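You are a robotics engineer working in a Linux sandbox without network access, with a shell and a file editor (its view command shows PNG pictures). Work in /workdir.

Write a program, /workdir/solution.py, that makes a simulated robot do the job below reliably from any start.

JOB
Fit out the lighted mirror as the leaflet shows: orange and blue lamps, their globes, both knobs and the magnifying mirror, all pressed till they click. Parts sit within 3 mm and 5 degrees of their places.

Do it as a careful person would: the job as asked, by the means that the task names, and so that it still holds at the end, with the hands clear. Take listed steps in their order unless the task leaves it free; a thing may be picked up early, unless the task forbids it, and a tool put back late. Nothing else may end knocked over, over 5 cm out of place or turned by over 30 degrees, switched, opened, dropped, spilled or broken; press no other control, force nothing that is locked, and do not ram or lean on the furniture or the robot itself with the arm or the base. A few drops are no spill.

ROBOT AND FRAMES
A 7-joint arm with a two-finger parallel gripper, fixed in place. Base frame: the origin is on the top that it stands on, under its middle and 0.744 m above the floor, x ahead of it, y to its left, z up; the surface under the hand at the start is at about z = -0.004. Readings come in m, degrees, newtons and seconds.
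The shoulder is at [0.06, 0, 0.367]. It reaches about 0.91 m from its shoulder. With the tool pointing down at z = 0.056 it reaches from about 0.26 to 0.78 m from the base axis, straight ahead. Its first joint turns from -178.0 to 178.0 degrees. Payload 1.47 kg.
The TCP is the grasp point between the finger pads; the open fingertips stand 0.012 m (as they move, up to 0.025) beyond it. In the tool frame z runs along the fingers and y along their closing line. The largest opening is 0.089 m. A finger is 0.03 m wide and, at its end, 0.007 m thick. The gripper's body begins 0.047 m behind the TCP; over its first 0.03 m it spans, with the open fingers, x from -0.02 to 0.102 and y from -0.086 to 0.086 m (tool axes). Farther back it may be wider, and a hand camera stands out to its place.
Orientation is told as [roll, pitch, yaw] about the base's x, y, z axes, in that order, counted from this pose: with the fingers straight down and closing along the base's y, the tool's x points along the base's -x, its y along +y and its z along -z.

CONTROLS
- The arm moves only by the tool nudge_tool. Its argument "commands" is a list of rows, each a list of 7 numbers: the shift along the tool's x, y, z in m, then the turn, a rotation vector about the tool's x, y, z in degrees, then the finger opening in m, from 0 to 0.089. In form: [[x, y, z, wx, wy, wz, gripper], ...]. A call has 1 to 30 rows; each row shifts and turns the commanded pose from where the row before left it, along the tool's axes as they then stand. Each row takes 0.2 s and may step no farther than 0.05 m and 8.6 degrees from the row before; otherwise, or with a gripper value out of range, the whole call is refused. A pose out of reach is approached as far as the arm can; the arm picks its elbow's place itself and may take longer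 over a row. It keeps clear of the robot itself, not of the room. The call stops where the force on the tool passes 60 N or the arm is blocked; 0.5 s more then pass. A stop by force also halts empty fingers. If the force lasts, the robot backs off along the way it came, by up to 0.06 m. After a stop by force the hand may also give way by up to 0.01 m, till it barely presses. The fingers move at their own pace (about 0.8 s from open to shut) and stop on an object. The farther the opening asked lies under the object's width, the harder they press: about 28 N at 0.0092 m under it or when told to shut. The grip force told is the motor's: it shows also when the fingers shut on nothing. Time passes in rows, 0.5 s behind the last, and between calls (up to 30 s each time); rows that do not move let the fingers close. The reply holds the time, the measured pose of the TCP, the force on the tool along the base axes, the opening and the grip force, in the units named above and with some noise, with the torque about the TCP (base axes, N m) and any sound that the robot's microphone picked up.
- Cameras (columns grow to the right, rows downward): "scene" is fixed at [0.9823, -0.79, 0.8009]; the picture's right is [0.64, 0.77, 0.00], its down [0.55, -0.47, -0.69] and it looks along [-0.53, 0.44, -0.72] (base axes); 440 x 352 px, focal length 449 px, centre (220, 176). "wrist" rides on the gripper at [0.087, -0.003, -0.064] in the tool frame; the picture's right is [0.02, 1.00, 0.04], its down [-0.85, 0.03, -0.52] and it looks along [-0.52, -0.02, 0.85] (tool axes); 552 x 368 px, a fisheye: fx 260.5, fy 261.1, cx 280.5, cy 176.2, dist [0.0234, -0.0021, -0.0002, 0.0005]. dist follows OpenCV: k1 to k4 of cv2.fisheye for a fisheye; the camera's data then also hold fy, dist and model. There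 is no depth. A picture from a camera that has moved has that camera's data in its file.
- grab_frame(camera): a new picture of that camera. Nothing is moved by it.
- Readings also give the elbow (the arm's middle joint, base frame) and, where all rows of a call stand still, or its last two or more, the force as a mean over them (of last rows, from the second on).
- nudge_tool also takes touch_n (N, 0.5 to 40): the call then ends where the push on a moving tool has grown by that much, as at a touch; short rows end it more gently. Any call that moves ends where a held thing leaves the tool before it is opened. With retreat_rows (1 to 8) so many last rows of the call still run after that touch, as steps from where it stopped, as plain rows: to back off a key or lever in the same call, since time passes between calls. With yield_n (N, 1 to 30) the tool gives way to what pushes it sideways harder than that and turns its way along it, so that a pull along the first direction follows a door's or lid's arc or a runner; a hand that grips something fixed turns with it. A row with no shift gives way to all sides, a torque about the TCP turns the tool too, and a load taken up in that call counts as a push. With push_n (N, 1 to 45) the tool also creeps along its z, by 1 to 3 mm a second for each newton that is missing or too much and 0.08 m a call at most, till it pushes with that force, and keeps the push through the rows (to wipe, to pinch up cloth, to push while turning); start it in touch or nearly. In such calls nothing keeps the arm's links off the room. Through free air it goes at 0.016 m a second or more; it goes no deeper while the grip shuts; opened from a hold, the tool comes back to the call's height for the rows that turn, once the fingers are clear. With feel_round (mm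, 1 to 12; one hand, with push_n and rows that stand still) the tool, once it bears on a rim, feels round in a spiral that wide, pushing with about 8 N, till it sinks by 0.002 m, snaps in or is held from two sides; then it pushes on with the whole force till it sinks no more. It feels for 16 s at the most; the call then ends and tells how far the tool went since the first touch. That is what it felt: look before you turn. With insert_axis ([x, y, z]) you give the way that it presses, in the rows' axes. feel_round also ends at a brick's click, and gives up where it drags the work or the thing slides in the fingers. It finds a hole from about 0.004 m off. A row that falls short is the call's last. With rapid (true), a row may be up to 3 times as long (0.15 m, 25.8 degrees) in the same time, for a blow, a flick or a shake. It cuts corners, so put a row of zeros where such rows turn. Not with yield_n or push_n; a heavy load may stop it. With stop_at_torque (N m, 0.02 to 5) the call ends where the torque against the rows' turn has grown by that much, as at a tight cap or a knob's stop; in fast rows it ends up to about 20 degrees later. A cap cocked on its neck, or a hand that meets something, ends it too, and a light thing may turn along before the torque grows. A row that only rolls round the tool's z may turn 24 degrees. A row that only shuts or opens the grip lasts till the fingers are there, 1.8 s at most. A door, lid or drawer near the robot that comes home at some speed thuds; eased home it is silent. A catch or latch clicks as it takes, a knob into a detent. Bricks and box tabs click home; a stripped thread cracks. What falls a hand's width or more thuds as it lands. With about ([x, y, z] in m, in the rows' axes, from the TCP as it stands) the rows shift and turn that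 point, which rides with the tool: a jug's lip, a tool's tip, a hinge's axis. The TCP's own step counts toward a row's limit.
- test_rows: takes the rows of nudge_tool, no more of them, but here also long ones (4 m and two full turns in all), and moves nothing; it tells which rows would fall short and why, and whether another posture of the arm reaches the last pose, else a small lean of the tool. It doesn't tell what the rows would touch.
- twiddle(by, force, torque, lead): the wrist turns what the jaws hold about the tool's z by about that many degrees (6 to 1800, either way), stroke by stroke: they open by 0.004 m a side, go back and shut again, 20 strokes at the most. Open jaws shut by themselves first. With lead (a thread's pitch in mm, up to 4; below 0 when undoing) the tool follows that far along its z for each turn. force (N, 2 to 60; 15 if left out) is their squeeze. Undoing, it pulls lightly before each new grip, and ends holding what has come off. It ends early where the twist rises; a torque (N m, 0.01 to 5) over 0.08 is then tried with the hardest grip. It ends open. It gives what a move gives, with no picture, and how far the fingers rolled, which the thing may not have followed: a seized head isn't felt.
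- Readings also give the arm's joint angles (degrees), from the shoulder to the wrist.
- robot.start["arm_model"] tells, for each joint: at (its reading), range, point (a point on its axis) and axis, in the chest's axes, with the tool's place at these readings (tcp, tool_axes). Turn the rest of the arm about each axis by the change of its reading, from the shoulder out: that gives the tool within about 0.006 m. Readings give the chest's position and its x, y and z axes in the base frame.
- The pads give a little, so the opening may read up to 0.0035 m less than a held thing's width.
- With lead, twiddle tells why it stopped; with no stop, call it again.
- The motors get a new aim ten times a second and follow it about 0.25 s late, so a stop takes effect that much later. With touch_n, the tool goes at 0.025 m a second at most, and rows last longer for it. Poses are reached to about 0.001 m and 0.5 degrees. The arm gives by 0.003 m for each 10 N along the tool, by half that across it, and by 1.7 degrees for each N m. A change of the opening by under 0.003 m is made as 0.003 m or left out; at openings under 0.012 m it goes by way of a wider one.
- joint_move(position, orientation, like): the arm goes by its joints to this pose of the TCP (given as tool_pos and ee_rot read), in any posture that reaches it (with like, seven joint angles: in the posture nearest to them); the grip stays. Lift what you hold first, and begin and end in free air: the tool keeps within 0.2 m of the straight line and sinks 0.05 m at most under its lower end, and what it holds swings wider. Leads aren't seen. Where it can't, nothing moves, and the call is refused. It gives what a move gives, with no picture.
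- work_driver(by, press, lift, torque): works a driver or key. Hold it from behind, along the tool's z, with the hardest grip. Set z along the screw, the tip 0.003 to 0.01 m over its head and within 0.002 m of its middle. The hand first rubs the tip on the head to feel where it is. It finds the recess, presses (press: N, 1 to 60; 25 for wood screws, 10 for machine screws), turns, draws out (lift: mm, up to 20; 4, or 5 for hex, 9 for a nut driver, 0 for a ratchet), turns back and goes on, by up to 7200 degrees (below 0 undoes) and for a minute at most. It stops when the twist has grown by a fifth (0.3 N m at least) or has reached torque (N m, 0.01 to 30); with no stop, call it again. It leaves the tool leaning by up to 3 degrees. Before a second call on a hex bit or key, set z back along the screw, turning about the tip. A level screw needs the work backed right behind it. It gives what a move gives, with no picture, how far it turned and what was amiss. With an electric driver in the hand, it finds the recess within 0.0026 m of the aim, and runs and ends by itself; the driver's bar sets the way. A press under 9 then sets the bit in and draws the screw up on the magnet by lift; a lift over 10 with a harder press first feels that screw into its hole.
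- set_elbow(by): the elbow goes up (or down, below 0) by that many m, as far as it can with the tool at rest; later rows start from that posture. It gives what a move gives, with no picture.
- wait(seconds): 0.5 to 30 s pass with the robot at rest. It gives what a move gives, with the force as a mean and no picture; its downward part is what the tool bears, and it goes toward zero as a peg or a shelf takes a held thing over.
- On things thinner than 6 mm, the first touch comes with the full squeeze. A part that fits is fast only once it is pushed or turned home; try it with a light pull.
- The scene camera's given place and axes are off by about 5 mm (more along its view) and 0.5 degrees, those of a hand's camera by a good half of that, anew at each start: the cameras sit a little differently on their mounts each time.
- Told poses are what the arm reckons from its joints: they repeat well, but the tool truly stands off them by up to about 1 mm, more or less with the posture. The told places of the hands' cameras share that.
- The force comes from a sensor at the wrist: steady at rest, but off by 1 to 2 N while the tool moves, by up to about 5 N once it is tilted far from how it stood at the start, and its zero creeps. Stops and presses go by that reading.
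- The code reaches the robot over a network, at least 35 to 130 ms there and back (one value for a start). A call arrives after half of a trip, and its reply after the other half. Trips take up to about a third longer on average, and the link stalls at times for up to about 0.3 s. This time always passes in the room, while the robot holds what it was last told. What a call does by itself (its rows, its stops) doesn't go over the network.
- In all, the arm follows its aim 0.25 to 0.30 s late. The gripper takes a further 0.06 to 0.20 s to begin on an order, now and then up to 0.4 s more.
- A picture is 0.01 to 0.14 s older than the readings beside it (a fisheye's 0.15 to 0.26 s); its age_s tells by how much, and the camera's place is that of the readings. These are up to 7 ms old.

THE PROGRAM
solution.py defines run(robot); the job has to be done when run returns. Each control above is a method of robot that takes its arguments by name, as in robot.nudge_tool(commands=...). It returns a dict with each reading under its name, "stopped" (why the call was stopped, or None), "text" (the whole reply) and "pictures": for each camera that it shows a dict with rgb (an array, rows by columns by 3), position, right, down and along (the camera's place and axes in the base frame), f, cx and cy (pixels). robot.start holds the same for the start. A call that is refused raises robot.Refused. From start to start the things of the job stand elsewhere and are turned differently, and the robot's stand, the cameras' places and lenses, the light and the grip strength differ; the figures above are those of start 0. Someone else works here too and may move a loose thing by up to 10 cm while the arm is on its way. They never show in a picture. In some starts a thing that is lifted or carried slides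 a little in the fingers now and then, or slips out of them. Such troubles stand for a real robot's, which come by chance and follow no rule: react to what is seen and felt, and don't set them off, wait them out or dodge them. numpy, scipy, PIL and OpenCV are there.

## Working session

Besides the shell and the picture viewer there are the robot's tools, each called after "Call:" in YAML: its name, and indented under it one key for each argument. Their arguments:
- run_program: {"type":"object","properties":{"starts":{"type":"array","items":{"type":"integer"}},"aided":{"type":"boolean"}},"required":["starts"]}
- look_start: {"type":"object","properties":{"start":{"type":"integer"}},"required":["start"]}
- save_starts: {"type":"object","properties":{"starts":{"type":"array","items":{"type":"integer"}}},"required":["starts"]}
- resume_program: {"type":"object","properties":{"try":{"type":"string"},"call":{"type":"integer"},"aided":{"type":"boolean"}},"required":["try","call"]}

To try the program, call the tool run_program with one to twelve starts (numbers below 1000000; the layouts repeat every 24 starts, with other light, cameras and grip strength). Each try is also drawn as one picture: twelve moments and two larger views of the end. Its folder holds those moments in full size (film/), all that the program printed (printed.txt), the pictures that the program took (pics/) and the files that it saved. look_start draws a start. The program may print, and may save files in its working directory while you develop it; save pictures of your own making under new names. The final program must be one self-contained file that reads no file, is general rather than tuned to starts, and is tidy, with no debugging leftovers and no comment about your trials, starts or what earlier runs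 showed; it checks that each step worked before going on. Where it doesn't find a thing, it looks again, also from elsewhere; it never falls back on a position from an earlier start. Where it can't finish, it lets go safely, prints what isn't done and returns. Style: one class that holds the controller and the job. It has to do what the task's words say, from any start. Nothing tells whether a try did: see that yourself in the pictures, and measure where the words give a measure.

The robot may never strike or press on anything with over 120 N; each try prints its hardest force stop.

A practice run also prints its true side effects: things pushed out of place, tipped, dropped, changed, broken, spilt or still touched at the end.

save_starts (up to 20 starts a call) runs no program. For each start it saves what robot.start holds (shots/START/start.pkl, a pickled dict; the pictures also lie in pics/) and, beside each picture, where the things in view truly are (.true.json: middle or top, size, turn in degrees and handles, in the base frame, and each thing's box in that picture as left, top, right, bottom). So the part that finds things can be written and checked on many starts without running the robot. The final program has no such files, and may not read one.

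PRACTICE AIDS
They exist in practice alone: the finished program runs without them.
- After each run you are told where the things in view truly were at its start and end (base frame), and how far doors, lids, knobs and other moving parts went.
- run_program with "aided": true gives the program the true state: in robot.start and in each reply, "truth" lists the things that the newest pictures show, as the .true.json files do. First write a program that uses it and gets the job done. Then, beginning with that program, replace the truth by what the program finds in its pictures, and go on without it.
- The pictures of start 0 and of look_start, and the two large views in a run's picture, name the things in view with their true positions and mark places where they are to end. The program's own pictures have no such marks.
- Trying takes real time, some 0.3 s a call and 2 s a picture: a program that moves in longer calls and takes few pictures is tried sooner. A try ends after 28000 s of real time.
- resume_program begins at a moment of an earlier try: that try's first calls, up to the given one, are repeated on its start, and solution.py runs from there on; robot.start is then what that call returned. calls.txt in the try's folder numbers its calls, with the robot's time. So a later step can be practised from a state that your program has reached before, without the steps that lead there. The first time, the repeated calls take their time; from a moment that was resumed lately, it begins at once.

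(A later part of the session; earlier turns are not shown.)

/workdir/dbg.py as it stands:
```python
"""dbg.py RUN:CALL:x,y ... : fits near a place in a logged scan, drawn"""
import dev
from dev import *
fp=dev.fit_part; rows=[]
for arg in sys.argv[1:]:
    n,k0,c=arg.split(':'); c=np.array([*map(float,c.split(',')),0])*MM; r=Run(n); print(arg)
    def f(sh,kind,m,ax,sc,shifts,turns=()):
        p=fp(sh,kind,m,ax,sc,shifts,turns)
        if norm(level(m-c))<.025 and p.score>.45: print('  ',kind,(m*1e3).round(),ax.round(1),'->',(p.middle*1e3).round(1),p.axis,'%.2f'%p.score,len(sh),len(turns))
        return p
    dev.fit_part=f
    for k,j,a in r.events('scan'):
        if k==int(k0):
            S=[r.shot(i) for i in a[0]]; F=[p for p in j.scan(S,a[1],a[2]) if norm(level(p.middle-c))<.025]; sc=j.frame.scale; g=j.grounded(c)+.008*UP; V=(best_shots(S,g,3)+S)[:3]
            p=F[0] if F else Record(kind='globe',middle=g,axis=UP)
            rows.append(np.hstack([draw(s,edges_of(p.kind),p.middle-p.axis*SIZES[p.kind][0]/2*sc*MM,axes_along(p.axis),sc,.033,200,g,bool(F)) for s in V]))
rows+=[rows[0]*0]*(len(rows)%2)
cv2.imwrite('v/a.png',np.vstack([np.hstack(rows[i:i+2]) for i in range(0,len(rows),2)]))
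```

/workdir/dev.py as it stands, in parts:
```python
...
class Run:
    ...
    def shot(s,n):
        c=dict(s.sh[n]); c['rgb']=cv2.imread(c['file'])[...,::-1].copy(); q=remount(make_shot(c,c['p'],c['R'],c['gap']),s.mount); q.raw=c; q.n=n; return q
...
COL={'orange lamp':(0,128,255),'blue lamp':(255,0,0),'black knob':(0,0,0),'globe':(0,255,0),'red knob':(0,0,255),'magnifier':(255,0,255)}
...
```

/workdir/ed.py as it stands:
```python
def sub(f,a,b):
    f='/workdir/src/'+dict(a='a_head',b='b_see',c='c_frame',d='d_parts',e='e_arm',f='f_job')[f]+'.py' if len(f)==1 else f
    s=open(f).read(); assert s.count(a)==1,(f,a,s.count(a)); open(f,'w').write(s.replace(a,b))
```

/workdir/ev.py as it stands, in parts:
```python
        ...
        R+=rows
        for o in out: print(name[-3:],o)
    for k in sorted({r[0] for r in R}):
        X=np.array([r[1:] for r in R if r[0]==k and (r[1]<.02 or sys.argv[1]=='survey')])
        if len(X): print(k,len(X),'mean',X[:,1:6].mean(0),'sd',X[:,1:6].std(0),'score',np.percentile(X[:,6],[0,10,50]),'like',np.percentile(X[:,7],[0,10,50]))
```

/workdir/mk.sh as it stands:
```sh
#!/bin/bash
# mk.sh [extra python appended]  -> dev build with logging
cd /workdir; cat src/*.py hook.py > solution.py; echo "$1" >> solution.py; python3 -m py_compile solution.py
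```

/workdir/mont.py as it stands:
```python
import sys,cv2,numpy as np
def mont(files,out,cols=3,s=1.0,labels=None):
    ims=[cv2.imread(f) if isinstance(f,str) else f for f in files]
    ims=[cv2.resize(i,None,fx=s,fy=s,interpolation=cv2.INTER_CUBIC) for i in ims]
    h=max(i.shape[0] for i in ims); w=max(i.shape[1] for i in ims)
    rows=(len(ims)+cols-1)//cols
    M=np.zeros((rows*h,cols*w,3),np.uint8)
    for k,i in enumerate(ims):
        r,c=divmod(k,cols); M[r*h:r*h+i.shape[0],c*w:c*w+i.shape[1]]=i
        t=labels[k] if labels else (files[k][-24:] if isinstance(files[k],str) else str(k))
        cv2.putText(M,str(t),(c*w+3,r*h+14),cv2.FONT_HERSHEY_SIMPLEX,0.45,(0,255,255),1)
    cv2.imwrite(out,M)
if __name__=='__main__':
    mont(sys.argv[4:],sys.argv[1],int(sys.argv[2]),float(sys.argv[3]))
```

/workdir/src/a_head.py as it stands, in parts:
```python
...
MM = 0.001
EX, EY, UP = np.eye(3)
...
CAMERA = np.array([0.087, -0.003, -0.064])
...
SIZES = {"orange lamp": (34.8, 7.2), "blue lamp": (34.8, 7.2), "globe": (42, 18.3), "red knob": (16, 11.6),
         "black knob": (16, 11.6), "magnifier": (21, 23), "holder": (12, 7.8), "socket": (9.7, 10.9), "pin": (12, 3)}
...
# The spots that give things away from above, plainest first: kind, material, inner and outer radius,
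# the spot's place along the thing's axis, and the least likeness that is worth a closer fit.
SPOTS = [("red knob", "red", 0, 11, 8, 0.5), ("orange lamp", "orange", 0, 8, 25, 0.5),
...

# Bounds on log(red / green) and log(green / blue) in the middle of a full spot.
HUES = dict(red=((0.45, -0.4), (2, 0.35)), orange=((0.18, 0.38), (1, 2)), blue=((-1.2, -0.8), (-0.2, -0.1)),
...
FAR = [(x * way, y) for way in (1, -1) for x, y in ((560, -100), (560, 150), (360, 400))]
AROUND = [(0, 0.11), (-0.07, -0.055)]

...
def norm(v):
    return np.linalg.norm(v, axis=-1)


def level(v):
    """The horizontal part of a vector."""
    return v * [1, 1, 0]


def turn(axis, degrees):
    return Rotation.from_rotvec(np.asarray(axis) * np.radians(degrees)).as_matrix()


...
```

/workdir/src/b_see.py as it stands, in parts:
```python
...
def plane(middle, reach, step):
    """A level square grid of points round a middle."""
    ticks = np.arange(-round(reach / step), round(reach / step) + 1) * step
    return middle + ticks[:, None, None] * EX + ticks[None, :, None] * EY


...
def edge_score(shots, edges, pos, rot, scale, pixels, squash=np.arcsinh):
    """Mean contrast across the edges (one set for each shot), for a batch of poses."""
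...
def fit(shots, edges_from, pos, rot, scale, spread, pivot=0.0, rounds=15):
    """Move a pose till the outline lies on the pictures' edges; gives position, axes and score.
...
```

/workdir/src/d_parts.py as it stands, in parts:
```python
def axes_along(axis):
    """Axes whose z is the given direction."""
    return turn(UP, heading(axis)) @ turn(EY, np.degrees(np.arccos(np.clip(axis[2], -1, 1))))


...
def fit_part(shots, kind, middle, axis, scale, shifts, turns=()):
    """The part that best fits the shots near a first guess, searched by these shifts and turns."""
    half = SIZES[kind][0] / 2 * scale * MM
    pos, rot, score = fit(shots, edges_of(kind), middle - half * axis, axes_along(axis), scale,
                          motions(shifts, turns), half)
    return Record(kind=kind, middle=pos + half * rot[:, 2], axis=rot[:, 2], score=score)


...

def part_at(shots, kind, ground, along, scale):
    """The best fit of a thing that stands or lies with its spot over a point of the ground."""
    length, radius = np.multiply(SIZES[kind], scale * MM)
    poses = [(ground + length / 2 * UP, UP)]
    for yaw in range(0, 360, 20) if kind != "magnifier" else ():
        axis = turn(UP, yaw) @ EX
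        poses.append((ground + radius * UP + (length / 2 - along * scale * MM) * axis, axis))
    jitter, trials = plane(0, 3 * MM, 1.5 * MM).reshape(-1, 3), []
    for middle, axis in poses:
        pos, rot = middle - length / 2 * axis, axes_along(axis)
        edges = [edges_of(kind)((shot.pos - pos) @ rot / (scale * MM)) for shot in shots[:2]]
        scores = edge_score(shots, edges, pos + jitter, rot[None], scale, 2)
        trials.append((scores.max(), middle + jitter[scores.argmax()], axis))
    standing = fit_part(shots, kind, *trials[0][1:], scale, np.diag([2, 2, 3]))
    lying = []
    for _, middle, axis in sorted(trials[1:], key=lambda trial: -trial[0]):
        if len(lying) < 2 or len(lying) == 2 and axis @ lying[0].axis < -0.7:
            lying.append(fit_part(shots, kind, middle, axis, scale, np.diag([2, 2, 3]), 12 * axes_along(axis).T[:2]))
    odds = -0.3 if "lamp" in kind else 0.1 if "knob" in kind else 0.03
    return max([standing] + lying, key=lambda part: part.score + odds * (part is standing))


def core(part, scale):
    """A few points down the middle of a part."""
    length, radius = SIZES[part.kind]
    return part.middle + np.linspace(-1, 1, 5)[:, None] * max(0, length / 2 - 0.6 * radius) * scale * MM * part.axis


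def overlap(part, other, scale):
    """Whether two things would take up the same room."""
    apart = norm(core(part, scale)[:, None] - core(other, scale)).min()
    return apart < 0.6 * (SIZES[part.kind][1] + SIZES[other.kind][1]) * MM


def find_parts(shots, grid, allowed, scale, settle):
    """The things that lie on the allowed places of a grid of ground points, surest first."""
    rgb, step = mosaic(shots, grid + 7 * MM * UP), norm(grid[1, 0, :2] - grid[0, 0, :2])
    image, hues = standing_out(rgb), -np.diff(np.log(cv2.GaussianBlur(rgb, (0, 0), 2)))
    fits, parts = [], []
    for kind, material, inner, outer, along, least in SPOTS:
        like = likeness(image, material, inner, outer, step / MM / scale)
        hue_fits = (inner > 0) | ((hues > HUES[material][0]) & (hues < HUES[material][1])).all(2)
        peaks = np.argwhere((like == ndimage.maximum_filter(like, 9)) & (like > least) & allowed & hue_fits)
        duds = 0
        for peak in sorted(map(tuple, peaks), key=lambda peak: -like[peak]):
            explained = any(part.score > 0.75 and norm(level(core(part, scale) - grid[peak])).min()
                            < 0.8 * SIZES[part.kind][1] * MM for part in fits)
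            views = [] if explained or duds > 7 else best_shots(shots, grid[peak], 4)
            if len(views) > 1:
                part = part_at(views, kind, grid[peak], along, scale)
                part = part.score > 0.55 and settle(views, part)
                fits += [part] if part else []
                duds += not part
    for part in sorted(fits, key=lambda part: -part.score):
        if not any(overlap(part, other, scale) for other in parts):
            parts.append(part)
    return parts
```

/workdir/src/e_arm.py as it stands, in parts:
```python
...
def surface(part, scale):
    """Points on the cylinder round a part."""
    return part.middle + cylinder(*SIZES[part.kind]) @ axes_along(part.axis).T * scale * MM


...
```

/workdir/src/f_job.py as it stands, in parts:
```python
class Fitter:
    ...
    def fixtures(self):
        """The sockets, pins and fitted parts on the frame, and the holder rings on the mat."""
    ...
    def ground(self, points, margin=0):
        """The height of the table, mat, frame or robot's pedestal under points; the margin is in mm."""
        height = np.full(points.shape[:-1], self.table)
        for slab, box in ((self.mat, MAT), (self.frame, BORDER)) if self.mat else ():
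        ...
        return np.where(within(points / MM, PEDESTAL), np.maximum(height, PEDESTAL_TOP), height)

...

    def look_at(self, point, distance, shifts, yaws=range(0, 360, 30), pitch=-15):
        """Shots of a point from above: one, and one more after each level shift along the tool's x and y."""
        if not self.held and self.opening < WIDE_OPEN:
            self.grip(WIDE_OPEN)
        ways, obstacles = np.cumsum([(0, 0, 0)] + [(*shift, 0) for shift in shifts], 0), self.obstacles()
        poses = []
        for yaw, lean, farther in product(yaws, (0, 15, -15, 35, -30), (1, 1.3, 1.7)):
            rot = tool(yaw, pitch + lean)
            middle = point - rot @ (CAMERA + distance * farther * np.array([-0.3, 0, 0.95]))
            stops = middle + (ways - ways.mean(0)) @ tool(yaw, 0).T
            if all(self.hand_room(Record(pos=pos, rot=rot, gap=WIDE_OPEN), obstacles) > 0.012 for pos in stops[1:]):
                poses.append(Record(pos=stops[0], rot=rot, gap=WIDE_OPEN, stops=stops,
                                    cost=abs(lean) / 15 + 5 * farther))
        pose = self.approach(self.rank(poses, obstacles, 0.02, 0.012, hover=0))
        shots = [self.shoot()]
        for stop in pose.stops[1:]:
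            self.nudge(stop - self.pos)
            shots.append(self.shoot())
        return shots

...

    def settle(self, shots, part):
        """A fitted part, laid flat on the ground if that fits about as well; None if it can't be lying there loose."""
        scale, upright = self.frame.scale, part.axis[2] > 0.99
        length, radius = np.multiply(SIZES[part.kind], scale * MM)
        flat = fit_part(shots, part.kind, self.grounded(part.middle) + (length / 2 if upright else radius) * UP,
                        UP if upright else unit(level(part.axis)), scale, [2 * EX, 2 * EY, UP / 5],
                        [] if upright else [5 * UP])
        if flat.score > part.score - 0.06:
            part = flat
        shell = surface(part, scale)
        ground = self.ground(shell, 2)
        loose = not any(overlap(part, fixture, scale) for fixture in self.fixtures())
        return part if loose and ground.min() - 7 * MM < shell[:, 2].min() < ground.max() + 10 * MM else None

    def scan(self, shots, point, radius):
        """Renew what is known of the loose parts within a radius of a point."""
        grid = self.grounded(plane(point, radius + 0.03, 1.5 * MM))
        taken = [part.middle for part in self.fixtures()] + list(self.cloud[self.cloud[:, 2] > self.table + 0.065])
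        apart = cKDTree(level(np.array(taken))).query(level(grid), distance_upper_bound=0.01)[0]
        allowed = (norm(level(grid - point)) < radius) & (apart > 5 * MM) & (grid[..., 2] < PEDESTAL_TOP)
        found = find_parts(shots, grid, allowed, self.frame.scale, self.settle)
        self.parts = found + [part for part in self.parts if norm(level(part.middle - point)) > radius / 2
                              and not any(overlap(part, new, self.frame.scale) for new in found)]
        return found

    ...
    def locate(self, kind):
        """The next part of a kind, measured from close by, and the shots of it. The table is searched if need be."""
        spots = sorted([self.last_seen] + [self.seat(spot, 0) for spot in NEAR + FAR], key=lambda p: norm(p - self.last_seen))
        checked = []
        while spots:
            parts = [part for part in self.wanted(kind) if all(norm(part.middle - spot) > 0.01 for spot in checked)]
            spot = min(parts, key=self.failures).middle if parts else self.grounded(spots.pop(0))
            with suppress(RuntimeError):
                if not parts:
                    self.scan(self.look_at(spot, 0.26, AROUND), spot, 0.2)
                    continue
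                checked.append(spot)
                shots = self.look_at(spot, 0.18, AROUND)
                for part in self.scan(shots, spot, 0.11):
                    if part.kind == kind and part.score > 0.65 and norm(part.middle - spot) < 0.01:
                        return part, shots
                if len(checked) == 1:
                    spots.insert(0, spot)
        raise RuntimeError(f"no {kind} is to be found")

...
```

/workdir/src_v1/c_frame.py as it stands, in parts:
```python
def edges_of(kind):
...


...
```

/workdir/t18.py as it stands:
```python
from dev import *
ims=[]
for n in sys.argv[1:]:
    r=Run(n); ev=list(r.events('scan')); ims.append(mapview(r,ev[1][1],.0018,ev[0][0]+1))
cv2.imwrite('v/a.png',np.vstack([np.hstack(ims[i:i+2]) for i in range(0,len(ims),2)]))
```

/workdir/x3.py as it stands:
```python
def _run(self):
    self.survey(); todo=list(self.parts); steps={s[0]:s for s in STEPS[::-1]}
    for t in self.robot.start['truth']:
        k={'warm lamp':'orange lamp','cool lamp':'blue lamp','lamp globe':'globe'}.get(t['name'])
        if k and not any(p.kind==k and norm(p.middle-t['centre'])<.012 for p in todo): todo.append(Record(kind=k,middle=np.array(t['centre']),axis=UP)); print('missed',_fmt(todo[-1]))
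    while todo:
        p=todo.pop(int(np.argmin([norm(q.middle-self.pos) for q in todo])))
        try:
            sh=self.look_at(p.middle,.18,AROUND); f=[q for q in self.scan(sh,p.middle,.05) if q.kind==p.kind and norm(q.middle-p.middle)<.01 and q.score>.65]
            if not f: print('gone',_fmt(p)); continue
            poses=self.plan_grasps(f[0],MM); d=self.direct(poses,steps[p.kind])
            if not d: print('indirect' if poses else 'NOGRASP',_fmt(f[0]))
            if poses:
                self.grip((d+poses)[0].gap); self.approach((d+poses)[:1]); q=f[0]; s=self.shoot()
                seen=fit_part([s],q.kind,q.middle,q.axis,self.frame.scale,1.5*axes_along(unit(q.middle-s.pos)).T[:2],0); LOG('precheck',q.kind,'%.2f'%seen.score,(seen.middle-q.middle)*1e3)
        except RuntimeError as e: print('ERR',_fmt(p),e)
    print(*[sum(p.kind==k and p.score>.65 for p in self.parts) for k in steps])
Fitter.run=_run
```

View /workdir/v/a.png

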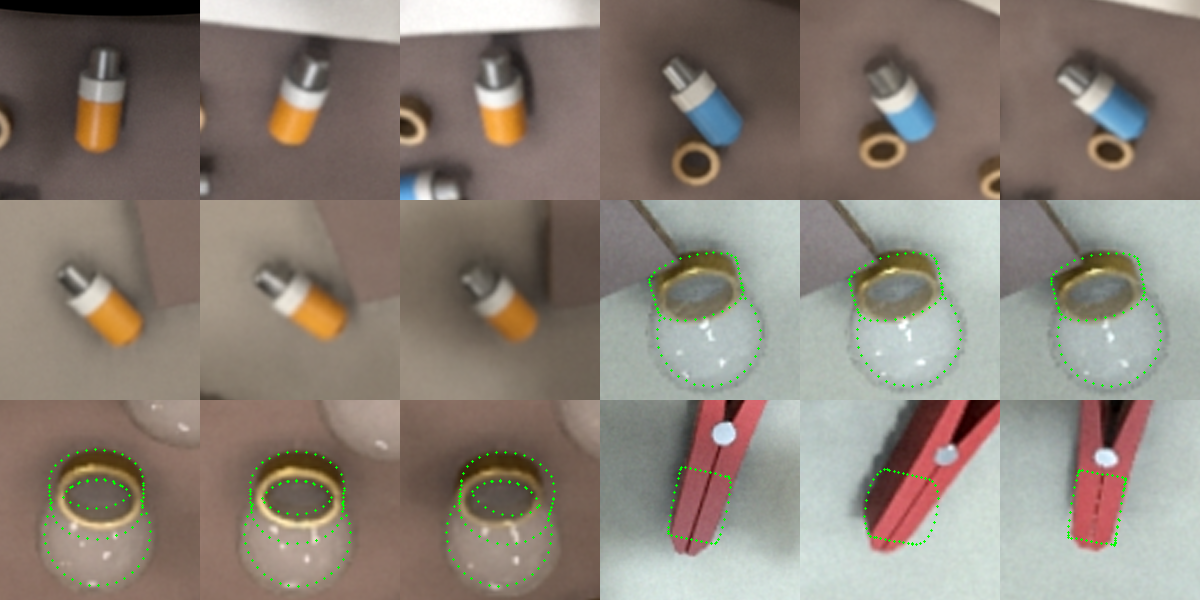

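```bash
cd /workdir && python3 - <<'E'
from ed import sub
s=open('src/f_job.py').read()
def part(a,b): i=s.index(a); return s[i:s.index(b,i)] if b else s[i:]
sub('f',part('    def settle(','    def scan('),'')
sub('f','self.settle)','self.ground, self.fixtures())')
sub('f','''            middle = point - rot @ (CAMERA + distance * farther * np.array([-0.3, 0, 0.95]))
''','''            middle = point - rot @ (CAMERA + distance * farther * turn(EY, np.clip(pitch + lean, -29, -9)) @ UP)
''')
sub('f','pitch=-15)','pitch=-18)'); sub('f','(0, 15, -15, 35, -30)','(0, 12, -12, 25, -25, 38)')
sub('a','(-0.07, -0.055)','(-0.05, -0.055)')
s=open('src/d_parts.py').read()
sub('d',part('def part_at(','def core'),'''def part_at(shots, kind, spot, along, scale, ground):
    """The best fit of a thing whose spot shows at a point: it stands or lies flat, unless it clearly leans."""
    length, radius = np.multiply(SIZES[kind], scale * MM)

    def resting(middle, axis):
        return level(middle) + (ground(middle, 3) + (length / 2 if axis[2] else radius)) * UP

    jitter, trials, flats = plane(0, 3 * MM, 1.5 * MM).reshape(-1, 3), [], []
    for axis in [UP] + [turn(UP, yaw) @ EX for yaw in range(0, 360, 20) if kind != "magnifier"]:
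        middle, rot = resting(spot + (length / 2 - along * scale * MM) * axis, axis), axes_along(axis)
        pos = middle - length / 2 * axis
        edges = [edges_of(kind)((shot.pos - pos) @ rot / (scale * MM)) for shot in shots[:2]]
        scores = edge_score(shots, edges, pos + jitter, rot[None], scale, 2)
        trials.append((scores.max(), middle + jitter[scores.argmax()], axis))
    for _, middle, axis in trials[:1] + sorted(trials[1:], key=lambda trial: -trial[0]):
        if len(flats) < 3 or len(flats) == 3 and axis @ flats[1].axis < -0.7:
            flats.append(fit_part(shots, kind, middle, axis, scale, [3 * EX, 3 * EY], [] if axis[2] else [12 * UP]))
    odds = -0.1 if "lamp" in kind else 0.05
    flat = max(flats, key=lambda part: part.score + odds * part.axis[2])
    free = fit_part(shots, kind, flat.middle, flat.axis, scale, np.diag([2, 2, 4]), 15 * axes_along(flat.axis).T[:2])
    if free.score > flat.score + 0.06 and (surface(free, scale)[:, 2] - ground(spot, -20)).min() > -5 * MM:
        return free
    return flat


''')
sub('d','scale, settle):','scale, ground, fixtures):')
sub('d','''                part = part_at(views, kind, grid[peak], along, scale)
                part = part.score > 0.55 and settle(views, part)
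                fits += [part] if part else []
                duds += not part
''','''                part = part_at(views, kind, grid[peak], along, scale, ground)
                if part.score > good and not any(overlap(part, fixture, scale) for fixture in fixtures):
                    fits.append(part)
                else:
                    duds += 1
''')
sub('d','along, least in SPOTS','along, least, good in SPOTS')
s=open('src/a_head.py').read()
sub('a',part("# the spot's place","# Bounds on log"),'''# the spot's place along the thing's axis, the least likeness that is worth a fit, and the least score of that fit.
SPOTS = [("red knob", "red", 0, 11, 8, 0.45, 0.76), ("orange lamp", "orange", 0, 8, 25, 0.45, 0.6),
         ("blue lamp", "blue", 0, 8, 25, 0.45, 0.6), ("magnifier", "brass", 19, 23, 16, 0.22, 0.7),
         ("globe", "brass", 11, 14, 5, 0.12, 0.66), ("black knob", "black", 0, 11, 8, 0.3, 0.76),
         ("globe", "brass", 0, 9, 6, 0.35, 0.66)]

''')
sub('f','part.kind == kind and part.score > 0.65 and','part.kind == kind and')
sub('/workdir/x3.py',' and q.score>.65',''); sub('/workdir/x3.py',' and p.score>.65',''); sub('/workdir/x3.py','.T[:2],0)','.T[:2])')
sub('/workdir/ev.py',"for o in out: print(name[-3:],o)","""for o in out:
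            if not ('FALSE' in o and 'az1.0' in o and 'lamp' not in o and float(o[-4:])>(.77 if 'globe' in o else .9)): print(name[-3:],o)""")
sub('/workdir/ev.py',",'like',np.percentile(X[:,7],[0,10,50])","")
E
time python3 ev.py close 026_start1 026_start12 026_start15 026_start22; time python3 ev.py survey 026_start1 026_start12 026_start15 026_start22
```

```text
rt1 206 POSE globe [ 352. -221.   27.] true tilt 0 got 7 d1
rt1 283 FALSE red knob [549. -98.  14.] az1.0 s0.88
t12 209 POSE globe [ 354. -646.   23.] true tilt 0 got 89 d67
t12 264 POSE globe [ 229. -398.   23.] true tilt 0 got 9 d1
blue lamp 16 mean [-0.23  0.18  0.26 -0.85 -6.85] sd [ 0.64  0.41  0.42  0.87 15.43] score [0.71 0.73 0.8 ]
globe 24 mean [ 0.02  0.16 -0.15  0.91  0.22] sd [1.19 0.77 0.67 2.6  1.04] score [0.7  0.76 0.82]
orange lamp 16 mean [-0.12 -0.1   0.28 -0.73  5.64] sd [ 0.83  0.7   0.41  1.06 15.27] score [0.76 0.79 0.84]
t12 157 MISS globe [ 276. -586.   23.] tilt 0 d172
t12 157 MISS globe [ 354. -646.   23.] tilt 0 d220
t12 157 FALSE magnifier [ 300. -238.   12.] az1.0 s0.73
t15 154 FALSE magnifier [357.  68.  15.] az1.0 s0.88
t15 154 FALSE red knob [187. 330.   4.] az1.0 s0.85
t15 154 FALSE red knob [148. 338.   4.] az1.0 s0.84
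t22 153 POSE orange lamp [ 510. -148.    6.] true tilt 120 got 89 d255
t22 153 FALSE red knob [276. 202.   1.] az1.0 s0.90
t22 153 FALSE magnifier [ 204. -151.   12.] az1.0 s0.90
t22 153 FALSE red knob [273. 223.   1.] az1.0 s0.83
blue lamp 16 mean [-0.17  0.42  0.19 -1.05 -6.42] sd [ 0.62  0.69  0.56  0.25 14.73] score [0.62 0.75 0.82]
globe 26 mean [ 0.13  0.11  0.13 -0.23  0.07] sd [0.86 0.46 0.25 0.64 2.03] score [0.78 0.8  0.84]
orange lamp 16 mean [ 0.09  0.39 -0.06 -2.81  4.31] sd [ 1.41  0.56  1.44  7.02 11.42] score [0.75 0.8  0.84]
real	1m5.730s
user	2m8.173s
sys	0m0.198s

real	0m51.866s
user	1m40.552s
sys	0m1.481s
```

```bash
cd /workdir && python3 - <<'E'
from ed import sub
sub('d','''    if free.score > flat.score + 0.06 and (surface(free, scale)[:, 2] - ground(spot, -20)).min() > -5 * MM:
        return free
    return flat
''','''    differs = norm(free.axis - flat.axis) > 0.17 or norm(free.middle - flat.middle) > 5 * MM
    possible = surface(free, scale)[:, 2].min() > ground(spot, -20) - 5 * MM
    return free if differs and possible and free.score > flat.score + 0.06 else flat
''')
E
./mk.sh
```

```text
(no output)
```

Call:
run_program:
  starts: [3,9,13,18]
  aided: true

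```text
start 3: the program ran to its end; ended at 293 s after 226 calls; force stops 0; side effects: vanity lamp5 is still touched; picture: runs/027_start3/film.png
truly, at the start (base frame, m): mirror frame middle [0.471, -0.354, 0.018], turned 95.0 degrees; warm lamp middle [0.292, -0.15, 0.007], turned -176.0 degrees; lamp globe middle [0.394, -0.658, 0.021], turned 104.0 degrees; cool lamp middle [0.54, 0.095, -0.001], turned -28.0 degrees; lamp globe middle [0.577, -0.657, 0.021], turned 36.0 degrees; warm lamp middle [0.447, -0.173, 0.007], turned 174.0 degrees; lamp globe middle [0.412, -0.598, 0.021], turned 81.0 degrees; cool lamp middle [0.558, 0.008, 0.002], turned 143.0 degrees; lamp globe middle [0.581, -0.523, 0.021], turned 137.0 degrees; cool lamp middle [0.46, 0.044, -0.001], turned 129.0 degrees; lamp globe middle [0.37, -0.565, 0.021], turned -62.0 degrees; warm lamp middle [0.467, -0.053, 0.007], turned 81.0 degrees; lamp globe middle [0.304, -0.381, 0.021], turned 59.0 degrees; cool lamp middle [0.53, -0.123, 0.007], turned 97.0 degrees; lamp globe middle [0.346, -0.641, 0.021], turned -92.0 degrees; warm lamp middle [0.391, 0.024, -0.001], turned -176.0 degrees
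truly, at the end (base frame, m): mirror frame middle [0.471, -0.354, 0.018], turned 95.0 degrees; warm lamp middle [0.292, -0.15, 0.007], turned -176.0 degrees; lamp globe middle [0.394, -0.658, 0.021], turned 104.0 degrees; cool lamp middle [0.54, 0.095, -0.001], turned -28.0 degrees; lamp globe middle [0.577, -0.657, 0.021], turned 36.0 degrees; warm lamp middle [0.447, -0.173, 0.007], turned 174.0 degrees; lamp globe middle [0.412, -0.598, 0.021], turned 81.0 degrees; cool lamp middle [0.558, 0.008, 0.002], turned 143.0 degrees; lamp globe middle [0.581, -0.523, 0.021], turned 137.0 degrees; cool lamp middle [0.46, 0.044, -0.001], turned 129.0 degrees; lamp globe middle [0.37, -0.565, 0.021], turned -62.0 degrees; warm lamp middle [0.467, -0.053, 0.056], turned 81.0 degrees; lamp globe middle [0.304, -0.381, 0.021], turned 59.0 degrees; cool lamp middle [0.53, -0.123, 0.007], turned 97.0 degrees; lamp globe middle [0.346, -0.641, 0.021], turned -92.0 degrees; warm lamp middle [0.391, 0.024, -0.001], turned -176.0 degrees
Traceback (most recent call last):
  File "solution.py", line 1153, in run
    try: Fitter(_Spy(robot)).run()
         ~~~~~~~~~~~~~~~~~~~~~~~^^
  File "solution.py", line 1081, in run
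    self.fit_next()
    ~~~~~~~~~~~~~^^
  File "solution.py", line 1130, in g
    try: r=f(self,*a,**k)
           ~^^^^^^^^^^^^^
  File "solution.py", line 1069, in fit_next
    self.done.append(self.fasten(steps))
                     ~~~~~~~~~~~^^^^^^^
  File "solution.py", line 1129, in g
    _EV.append((name,_N[0],_copy.deepcopy({n:v for n,v in vars(self).items() if n!='robot'}),[[s.n for s in x] if isinstance(x,list) else x for x in a]))
                                                                                               ^^^
AttributeError: 'tuple' object has no attribute 'n'

calls 226 secs 454

start 9: the program ran to its end; ended at 272 s after 228 calls; force stops 0; side effects: vanity lamp5 is still touched; picture: runs/027_start9/film.png
truly, at the start (base frame, m): mirror frame middle [0.375, -0.394, 0.025], turned 87.0 degrees; warm lamp middle [0.278, -0.174, 0.014], turned -169.0 degrees; lamp globe middle [0.269, -0.553, 0.028], turned 89.0 degrees; cool lamp middle [0.462, -0.2, 0.014], turned 118.0 degrees; lamp globe middle [0.485, -0.589, 0.028], turned 27.0 degrees; warm lamp middle [0.367, -0.225, 0.014], turned 73.0 degrees; lamp globe middle [0.402, -0.65, 0.028], turned 102.0 degrees; cool lamp middle [0.351, -0.118, 0.014], turned 79.0 degrees; lamp globe middle [0.406, -0.58, 0.028], turned -50.0 degrees; cool lamp middle [0.235, -0.039, 0.007], turned 84.0 degrees; lamp globe middle [0.12, -0.67, 0.02], turned -77.0 degrees; warm lamp middle [0.3, -0.092, 0.014], turned 172.0 degrees; lamp globe middle [0.334, -0.583, 0.028], turned 56.0 degrees; cool lamp middle [0.293, -0.129, 0.014], turned 82.0 degrees; lamp globe middle [0.315, -0.739, 0.02], turned -171.0 degrees; warm lamp middle [0.531, -0.127, 0.011], turned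 25.0 degrees
truly, at the end (base frame, m): mirror frame middle [0.375, -0.394, 0.025], turned 87.0 degrees; warm lamp middle [0.278, -0.174, 0.014], turned -169.0 degrees; lamp globe middle [0.269, -0.553, 0.028], turned 89.0 degrees; cool lamp middle [0.462, -0.2, 0.014], turned 118.0 degrees; lamp globe middle [0.485, -0.589, 0.028], turned 27.0 degrees; warm lamp middle [0.367, -0.225, 0.014], turned 73.0 degrees; lamp globe middle [0.402, -0.65, 0.028], turned 102.0 degrees; cool lamp middle [0.351, -0.118, 0.014], turned 79.0 degrees; lamp globe middle [0.406, -0.58, 0.028], turned -50.0 degrees; cool lamp middle [0.235, -0.039, 0.007], turned 84.0 degrees; lamp globe middle [0.12, -0.67, 0.02], turned -77.0 degrees; warm lamp middle [0.3, -0.092, 0.065], turned 172.0 degrees; lamp globe middle [0.334, -0.583, 0.028], turned 56.0 degrees; cool lamp middle [0.293, -0.129, 0.014], turned 82.0 degrees; lamp globe middle [0.315, -0.739, 0.02], turned -171.0 degrees; warm lamp middle [0.531, -0.127, 0.011], turned 25.0 degrees
Traceback (most recent call last):
  File "solution.py", line 1153, in run
    try: Fitter(_Spy(robot)).run()
         ~~~~~~~~~~~~~~~~~~~~~~~^^
  File "solution.py", line 1081, in run
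    self.fit_next()
    ~~~~~~~~~~~~~^^
  File "solution.py", line 1130, in g
    try: r=f(self,*a,**k)
           ~^^^^^^^^^^^^^
  File "solution.py", line 1069, in fit_next
    self.done.append(self.fasten(steps))
                     ~~~~~~~~~~~^^^^^^^
  File "solution.py", line 1129, in g
    _EV.append((name,_N[0],_copy.deepcopy({n:v for n,v in vars(self).items() if n!='robot'}),[[s.n for s in x] if isinstance(x,list) else x for x in a]))
                                                                                               ^^^
AttributeError: 'tuple' object has no attribute 'n'

calls 228 secs 451

start 13: the program ran to its end; ended at 279 s after 224 calls; force stops 0; side effects: vanity lamp0 is still touched; picture: runs/027_start13/film.png
truly, at the start (base frame, m): mirror frame middle [0.493, -0.305, 0.02], turned 107.0 degrees; warm lamp middle [0.584, -0.086, 0.009], turned -17.0 degrees; lamp globe middle [0.615, -0.597, 0.022], turned -42.0 degrees; cool lamp middle [0.466, 0.031, 0.002], turned 17.0 degrees; lamp globe middle [0.628, -0.478, 0.022], turned -88.0 degrees; warm lamp middle [0.509, -0.012, 0.009], turned 141.0 degrees; lamp globe middle [0.538, -0.618, 0.022], turned -66.0 degrees; cool lamp middle [0.564, 0.064, 0.002], turned 21.0 degrees; lamp globe middle [0.302, -0.427, 0.012], turned -79.0 degrees; cool lamp middle [0.58, 0.131, 0.002], turned 92.0 degrees; lamp globe middle [0.27, -0.572, 0.015], turned -99.0 degrees; warm lamp middle [0.629, -0.064, 0.009], turned 145.0 degrees; lamp globe middle [0.429, -0.518, 0.022], turned -171.0 degrees; cool lamp middle [0.396, -0.045, 0.009], turned 72.0 degrees; lamp globe middle [0.362, -0.66, 0.012], turned 65.0 degrees; warm lamp middle [0.459, -0.058, 0.009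], turned 103.0 degrees
truly, at the end (base frame, m): mirror frame middle [0.493, -0.305, 0.02], turned 107.0 degrees; warm lamp middle [0.584, -0.086, 0.059], turned -18.0 degrees; lamp globe middle [0.615, -0.597, 0.022], turned -42.0 degrees; cool lamp middle [0.466, 0.031, 0.002], turned 17.0 degrees; lamp globe middle [0.628, -0.478, 0.022], turned -88.0 degrees; warm lamp middle [0.509, -0.012, 0.009], turned 141.0 degrees; lamp globe middle [0.538, -0.618, 0.022], turned -66.0 degrees; cool lamp middle [0.564, 0.064, 0.002], turned 21.0 degrees; lamp globe middle [0.302, -0.427, 0.012], turned -79.0 degrees; cool lamp middle [0.58, 0.131, 0.002], turned 92.0 degrees; lamp globe middle [0.27, -0.572, 0.015], turned -99.0 degrees; warm lamp middle [0.629, -0.064, 0.009], turned 145.0 degrees; lamp globe middle [0.429, -0.518, 0.022], turned -171.0 degrees; cool lamp middle [0.396, -0.045, 0.009], turned 72.0 degrees; lamp globe middle [0.362, -0.66, 0.012], turned 65.0 degrees; warm lamp middle [0.459, -0.058, 0.009], turned 103.0 degrees
Traceback (most recent call last):
  File "solution.py", line 1153, in run
    try: Fitter(_Spy(robot)).run()
         ~~~~~~~~~~~~~~~~~~~~~~~^^
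  File "solution.py", line 1081, in run
    self.fit_next()
    ~~~~~~~~~~~~~^^
  File "solution.py", line 1130, in g
    try: r=f(self,*a,**k)
           ~^^^^^^^^^^^^^
  File "solution.py", line 1069, in fit_next
    self.done.append(self.fasten(steps))
                     ~~~~~~~~~~~^^^^^^^
  File "solution.py", line 1129, in g
    _EV.append((name,_N[0],_copy.deepcopy({n:v for n,v in vars(self).items() if n!='robot'}),[[s.n for s in x] if isinstance(x,list) else x for x in a]))
                                                                                               ^^^
AttributeError: 'tuple' object has no attribute 'n'

calls 224 secs 438

start 18: the program ran to its end; ended at 268 s after 222 calls; force stops 0; side effects: vanity lamp0 is still touched; picture: runs/027_start18/film.png
truly, at the start (base frame, m): mirror frame middle [0.474, -0.294, 0.016], turned 98.0 degrees; warm lamp middle [0.616, -0.065, 0.005], turned -124.0 degrees; lamp globe middle [0.539, -0.617, 0.019], turned 94.0 degrees; cool lamp middle [0.536, -0.038, 0.005], turned -92.0 degrees; lamp globe middle [0.602, -0.538, 0.019], turned 168.0 degrees; warm lamp middle [0.411, 0.093, -0.003], turned -168.0 degrees; lamp globe middle [0.262, -0.609, 0.011], turned 110.0 degrees; cool lamp middle [0.334, -0.096, 0.005], turned 94.0 degrees; lamp globe middle [0.311, -0.294, 0.019], turned 73.0 degrees; cool lamp middle [0.565, 0.097, -0.003], turned -83.0 degrees; lamp globe middle [0.43, -0.591, 0.019], turned -32.0 degrees; warm lamp middle [0.475, 0.049, -0.003], turned -70.0 degrees; lamp globe middle [0.493, -0.49, 0.019], turned -52.0 degrees; cool lamp middle [0.622, 0.056, -0.003], turned -80.0 degrees; lamp globe middle [0.352, -0.65, 0.008], turned -174.0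 degrees; warm lamp middle [0.356, 0.048, -0.003], turned 36.0 degrees
truly, at the end (base frame, m): mirror frame middle [0.474, -0.294, 0.016], turned 98.0 degrees; warm lamp middle [0.616, -0.065, 0.056], turned -125.0 degrees; lamp globe middle [0.539, -0.617, 0.019], turned 94.0 degrees; cool lamp middle [0.536, -0.038, 0.005], turned -92.0 degrees; lamp globe middle [0.602, -0.538, 0.019], turned 168.0 degrees; warm lamp middle [0.411, 0.093, -0.003], turned -168.0 degrees; lamp globe middle [0.262, -0.609, 0.011], turned 110.0 degrees; cool lamp middle [0.334, -0.096, 0.005], turned 94.0 degrees; lamp globe middle [0.311, -0.294, 0.019], turned 73.0 degrees; cool lamp middle [0.565, 0.097, -0.003], turned -83.0 degrees; lamp globe middle [0.43, -0.591, 0.019], turned -32.0 degrees; warm lamp middle [0.475, 0.049, -0.003], turned -70.0 degrees; lamp globe middle [0.493, -0.49, 0.019], turned -52.0 degrees; cool lamp middle [0.622, 0.056, -0.003], turned -80.0 degrees; lamp globe middle [0.352, -0.65, 0.008], turned -174.0 degrees; lamp globe middle [0.374, -0.483, 0.019], turned 63.0 degrees
Traceback (most recent call last):
  File "solution.py", line 1153, in run
    try: Fitter(_Spy(robot)).run()
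         ~~~~~~~~~~~~~~~~~~~~~~~^^
  File "solution.py", line 1081, in run
    self.fit_next()
    ~~~~~~~~~~~~~^^
  File "solution.py", line 1130, in g
    try: r=f(self,*a,**k)
           ~^^^^^^^^^^^^^
  File "solution.py", line 1069, in fit_next
    self.done.append(self.fasten(steps))
                     ~~~~~~~~~~~^^^^^^^
  File "solution.py", line 1129, in g
    _EV.append((name,_N[0],_copy.deepcopy({n:v for n,v in vars(self).items() if n!='robot'}),[[s.n for s in x] if isinstance(x,list) else x for x in a]))
                                                                                               ^^^
AttributeError: 'tuple' object has no attribute 'n'

calls 222 secs 409
```

```bash
cd /workdir && sed -i 's/\[\[s.n for s in x\]/[[getattr(s,"n",s) for s in x]/' hook.py && ./mk.sh && cat > inv.py <<'E'
"""inv.py RUN.. : inventory after the survey, as logged"""
from dev import *
for n in sys.argv[1:]:
    r=Run(n); e=[e for e in r.ev if e[2]['parts']][0]; P=e[2]['parts']
    print(n,' | '.join(k[:3]+' '+' '.join('%d'%(100*p.score) for p in P if p.kind==k) for k in COL))
E
python3 inv.py 027_start{3,9,13,18}; python3 ev.py survey 027_start{3,9,13,18}; grep -E "^ *[0-9]+ +[0-9]+ {1,3}[<>!]" runs/027_start3/log.txt | cut -c1-50 | awk 'NR>1{print}' | tail -22 | tr '\n' ';'
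```

```text
027_start3 ora 83 82 82 77 | blu 83 82 72 71 | bla 91 | glo 91 90 90 89 82 81 80 78 | red 95 90 82 | mag 90
027_start9 ora 88 87 86 78 | blu 87 87 87 84 | bla 85 | glo 89 88 87 87 86 82 81 79 | red 95 87 | mag 94
027_start13 ora 90 86 84 70 | blu 83 83 82 81 | bla 94 | glo 94 93 91 84 84 83 81 80 | red 95 92 83 | mag 86
027_start18 ora 91 83 75 74 | blu 88 82 81 77 | bla 95 | glo 92 90 84 84 84 83 82 74 | red 94 86 | mag 95
rt3 204 FALSE red knob [380. 150.  -0.] az1.0 s0.83
rt9 206 FALSE red knob [308. 135.  12.] az0.0 s0.88
rt9 206 FALSE black knob [ 394. -142.   16.] az1.0 s0.85
t13 201 FALSE red knob [426. 166.   6.] az0.0 s0.93
t13 201 FALSE magnifier [371.  45.   5.] az1.0 s0.87
t13 201 FALSE red knob [401. 206.   3.] az1.0 s0.84
t18 198 FALSE red knob [445. 238.  -2.] az1.0 s0.87
blue lamp 16 mean [-0.44  0.68  0.18 -1.69  3.58] sd [ 0.97  0.97  0.95  2.66 12.34] score [0.71 0.75 0.83]
globe 28 mean [ 0.03  0.36  0.47  0.56 -0.2 ] sd [0.69 0.72 0.4  2.64 1.21] score [0.75 0.81 0.84]
orange lamp 16 mean [-0.17  0.44  0.48 -0.9   5.35] sd [ 0.95  0.78  0.45  0.38 16.5 ] score [0.7  0.75 0.84]
 142  208   < look_at [shot136, shot139, shot142]; 142  208   > look_at [ 462.9 -722.4   -0.2] 0.3 [; 152  220   < look_at [shot146, shot149, shot152]; 152  220   > look_at [ 290.5 -737.6   -0.2] 0.3 [; 166  237   < look_at [shot160, shot163, shot166]; 166  237   > look_at [ 274.5 -555.1   -0.2] 0.3 [; 176  248   < look_at [shot170, shot173, shot176]; 176  248   > look_at [ 258.5 -372.6   -0.2] 0.3 [; 185  258   < look_at [shot179, shot182, shot185]; 185  258   > look_at [ 242.4 -190.1   -0.2] 0.3 [; 195  269   < look_at [shot189, shot192, shot195]; 195  269   > look_at [226.4  -7.6  -0.2] 0.3 [[0,; 204  279   < look_at [shot198, shot201, shot204]; 204  279   > scan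 [shot63..45] [ 420.7 -358.3   2; 204  342   > map_room [[shot9, shot12, shot15]..1; 204  388  < frame [ 471.4 -353.9   25.1] 95.0 1.0; 204  388  > fit_next; 204  388   > check_frame; 208  415   > pick [orange lamp, [-106, 91.5], 0]; 226  454   < pick True; 226  454   > fasten [[orange lamp, [-106, 91.5], ; 226  454   ! fit_next 'tuple' object has no attri;
```

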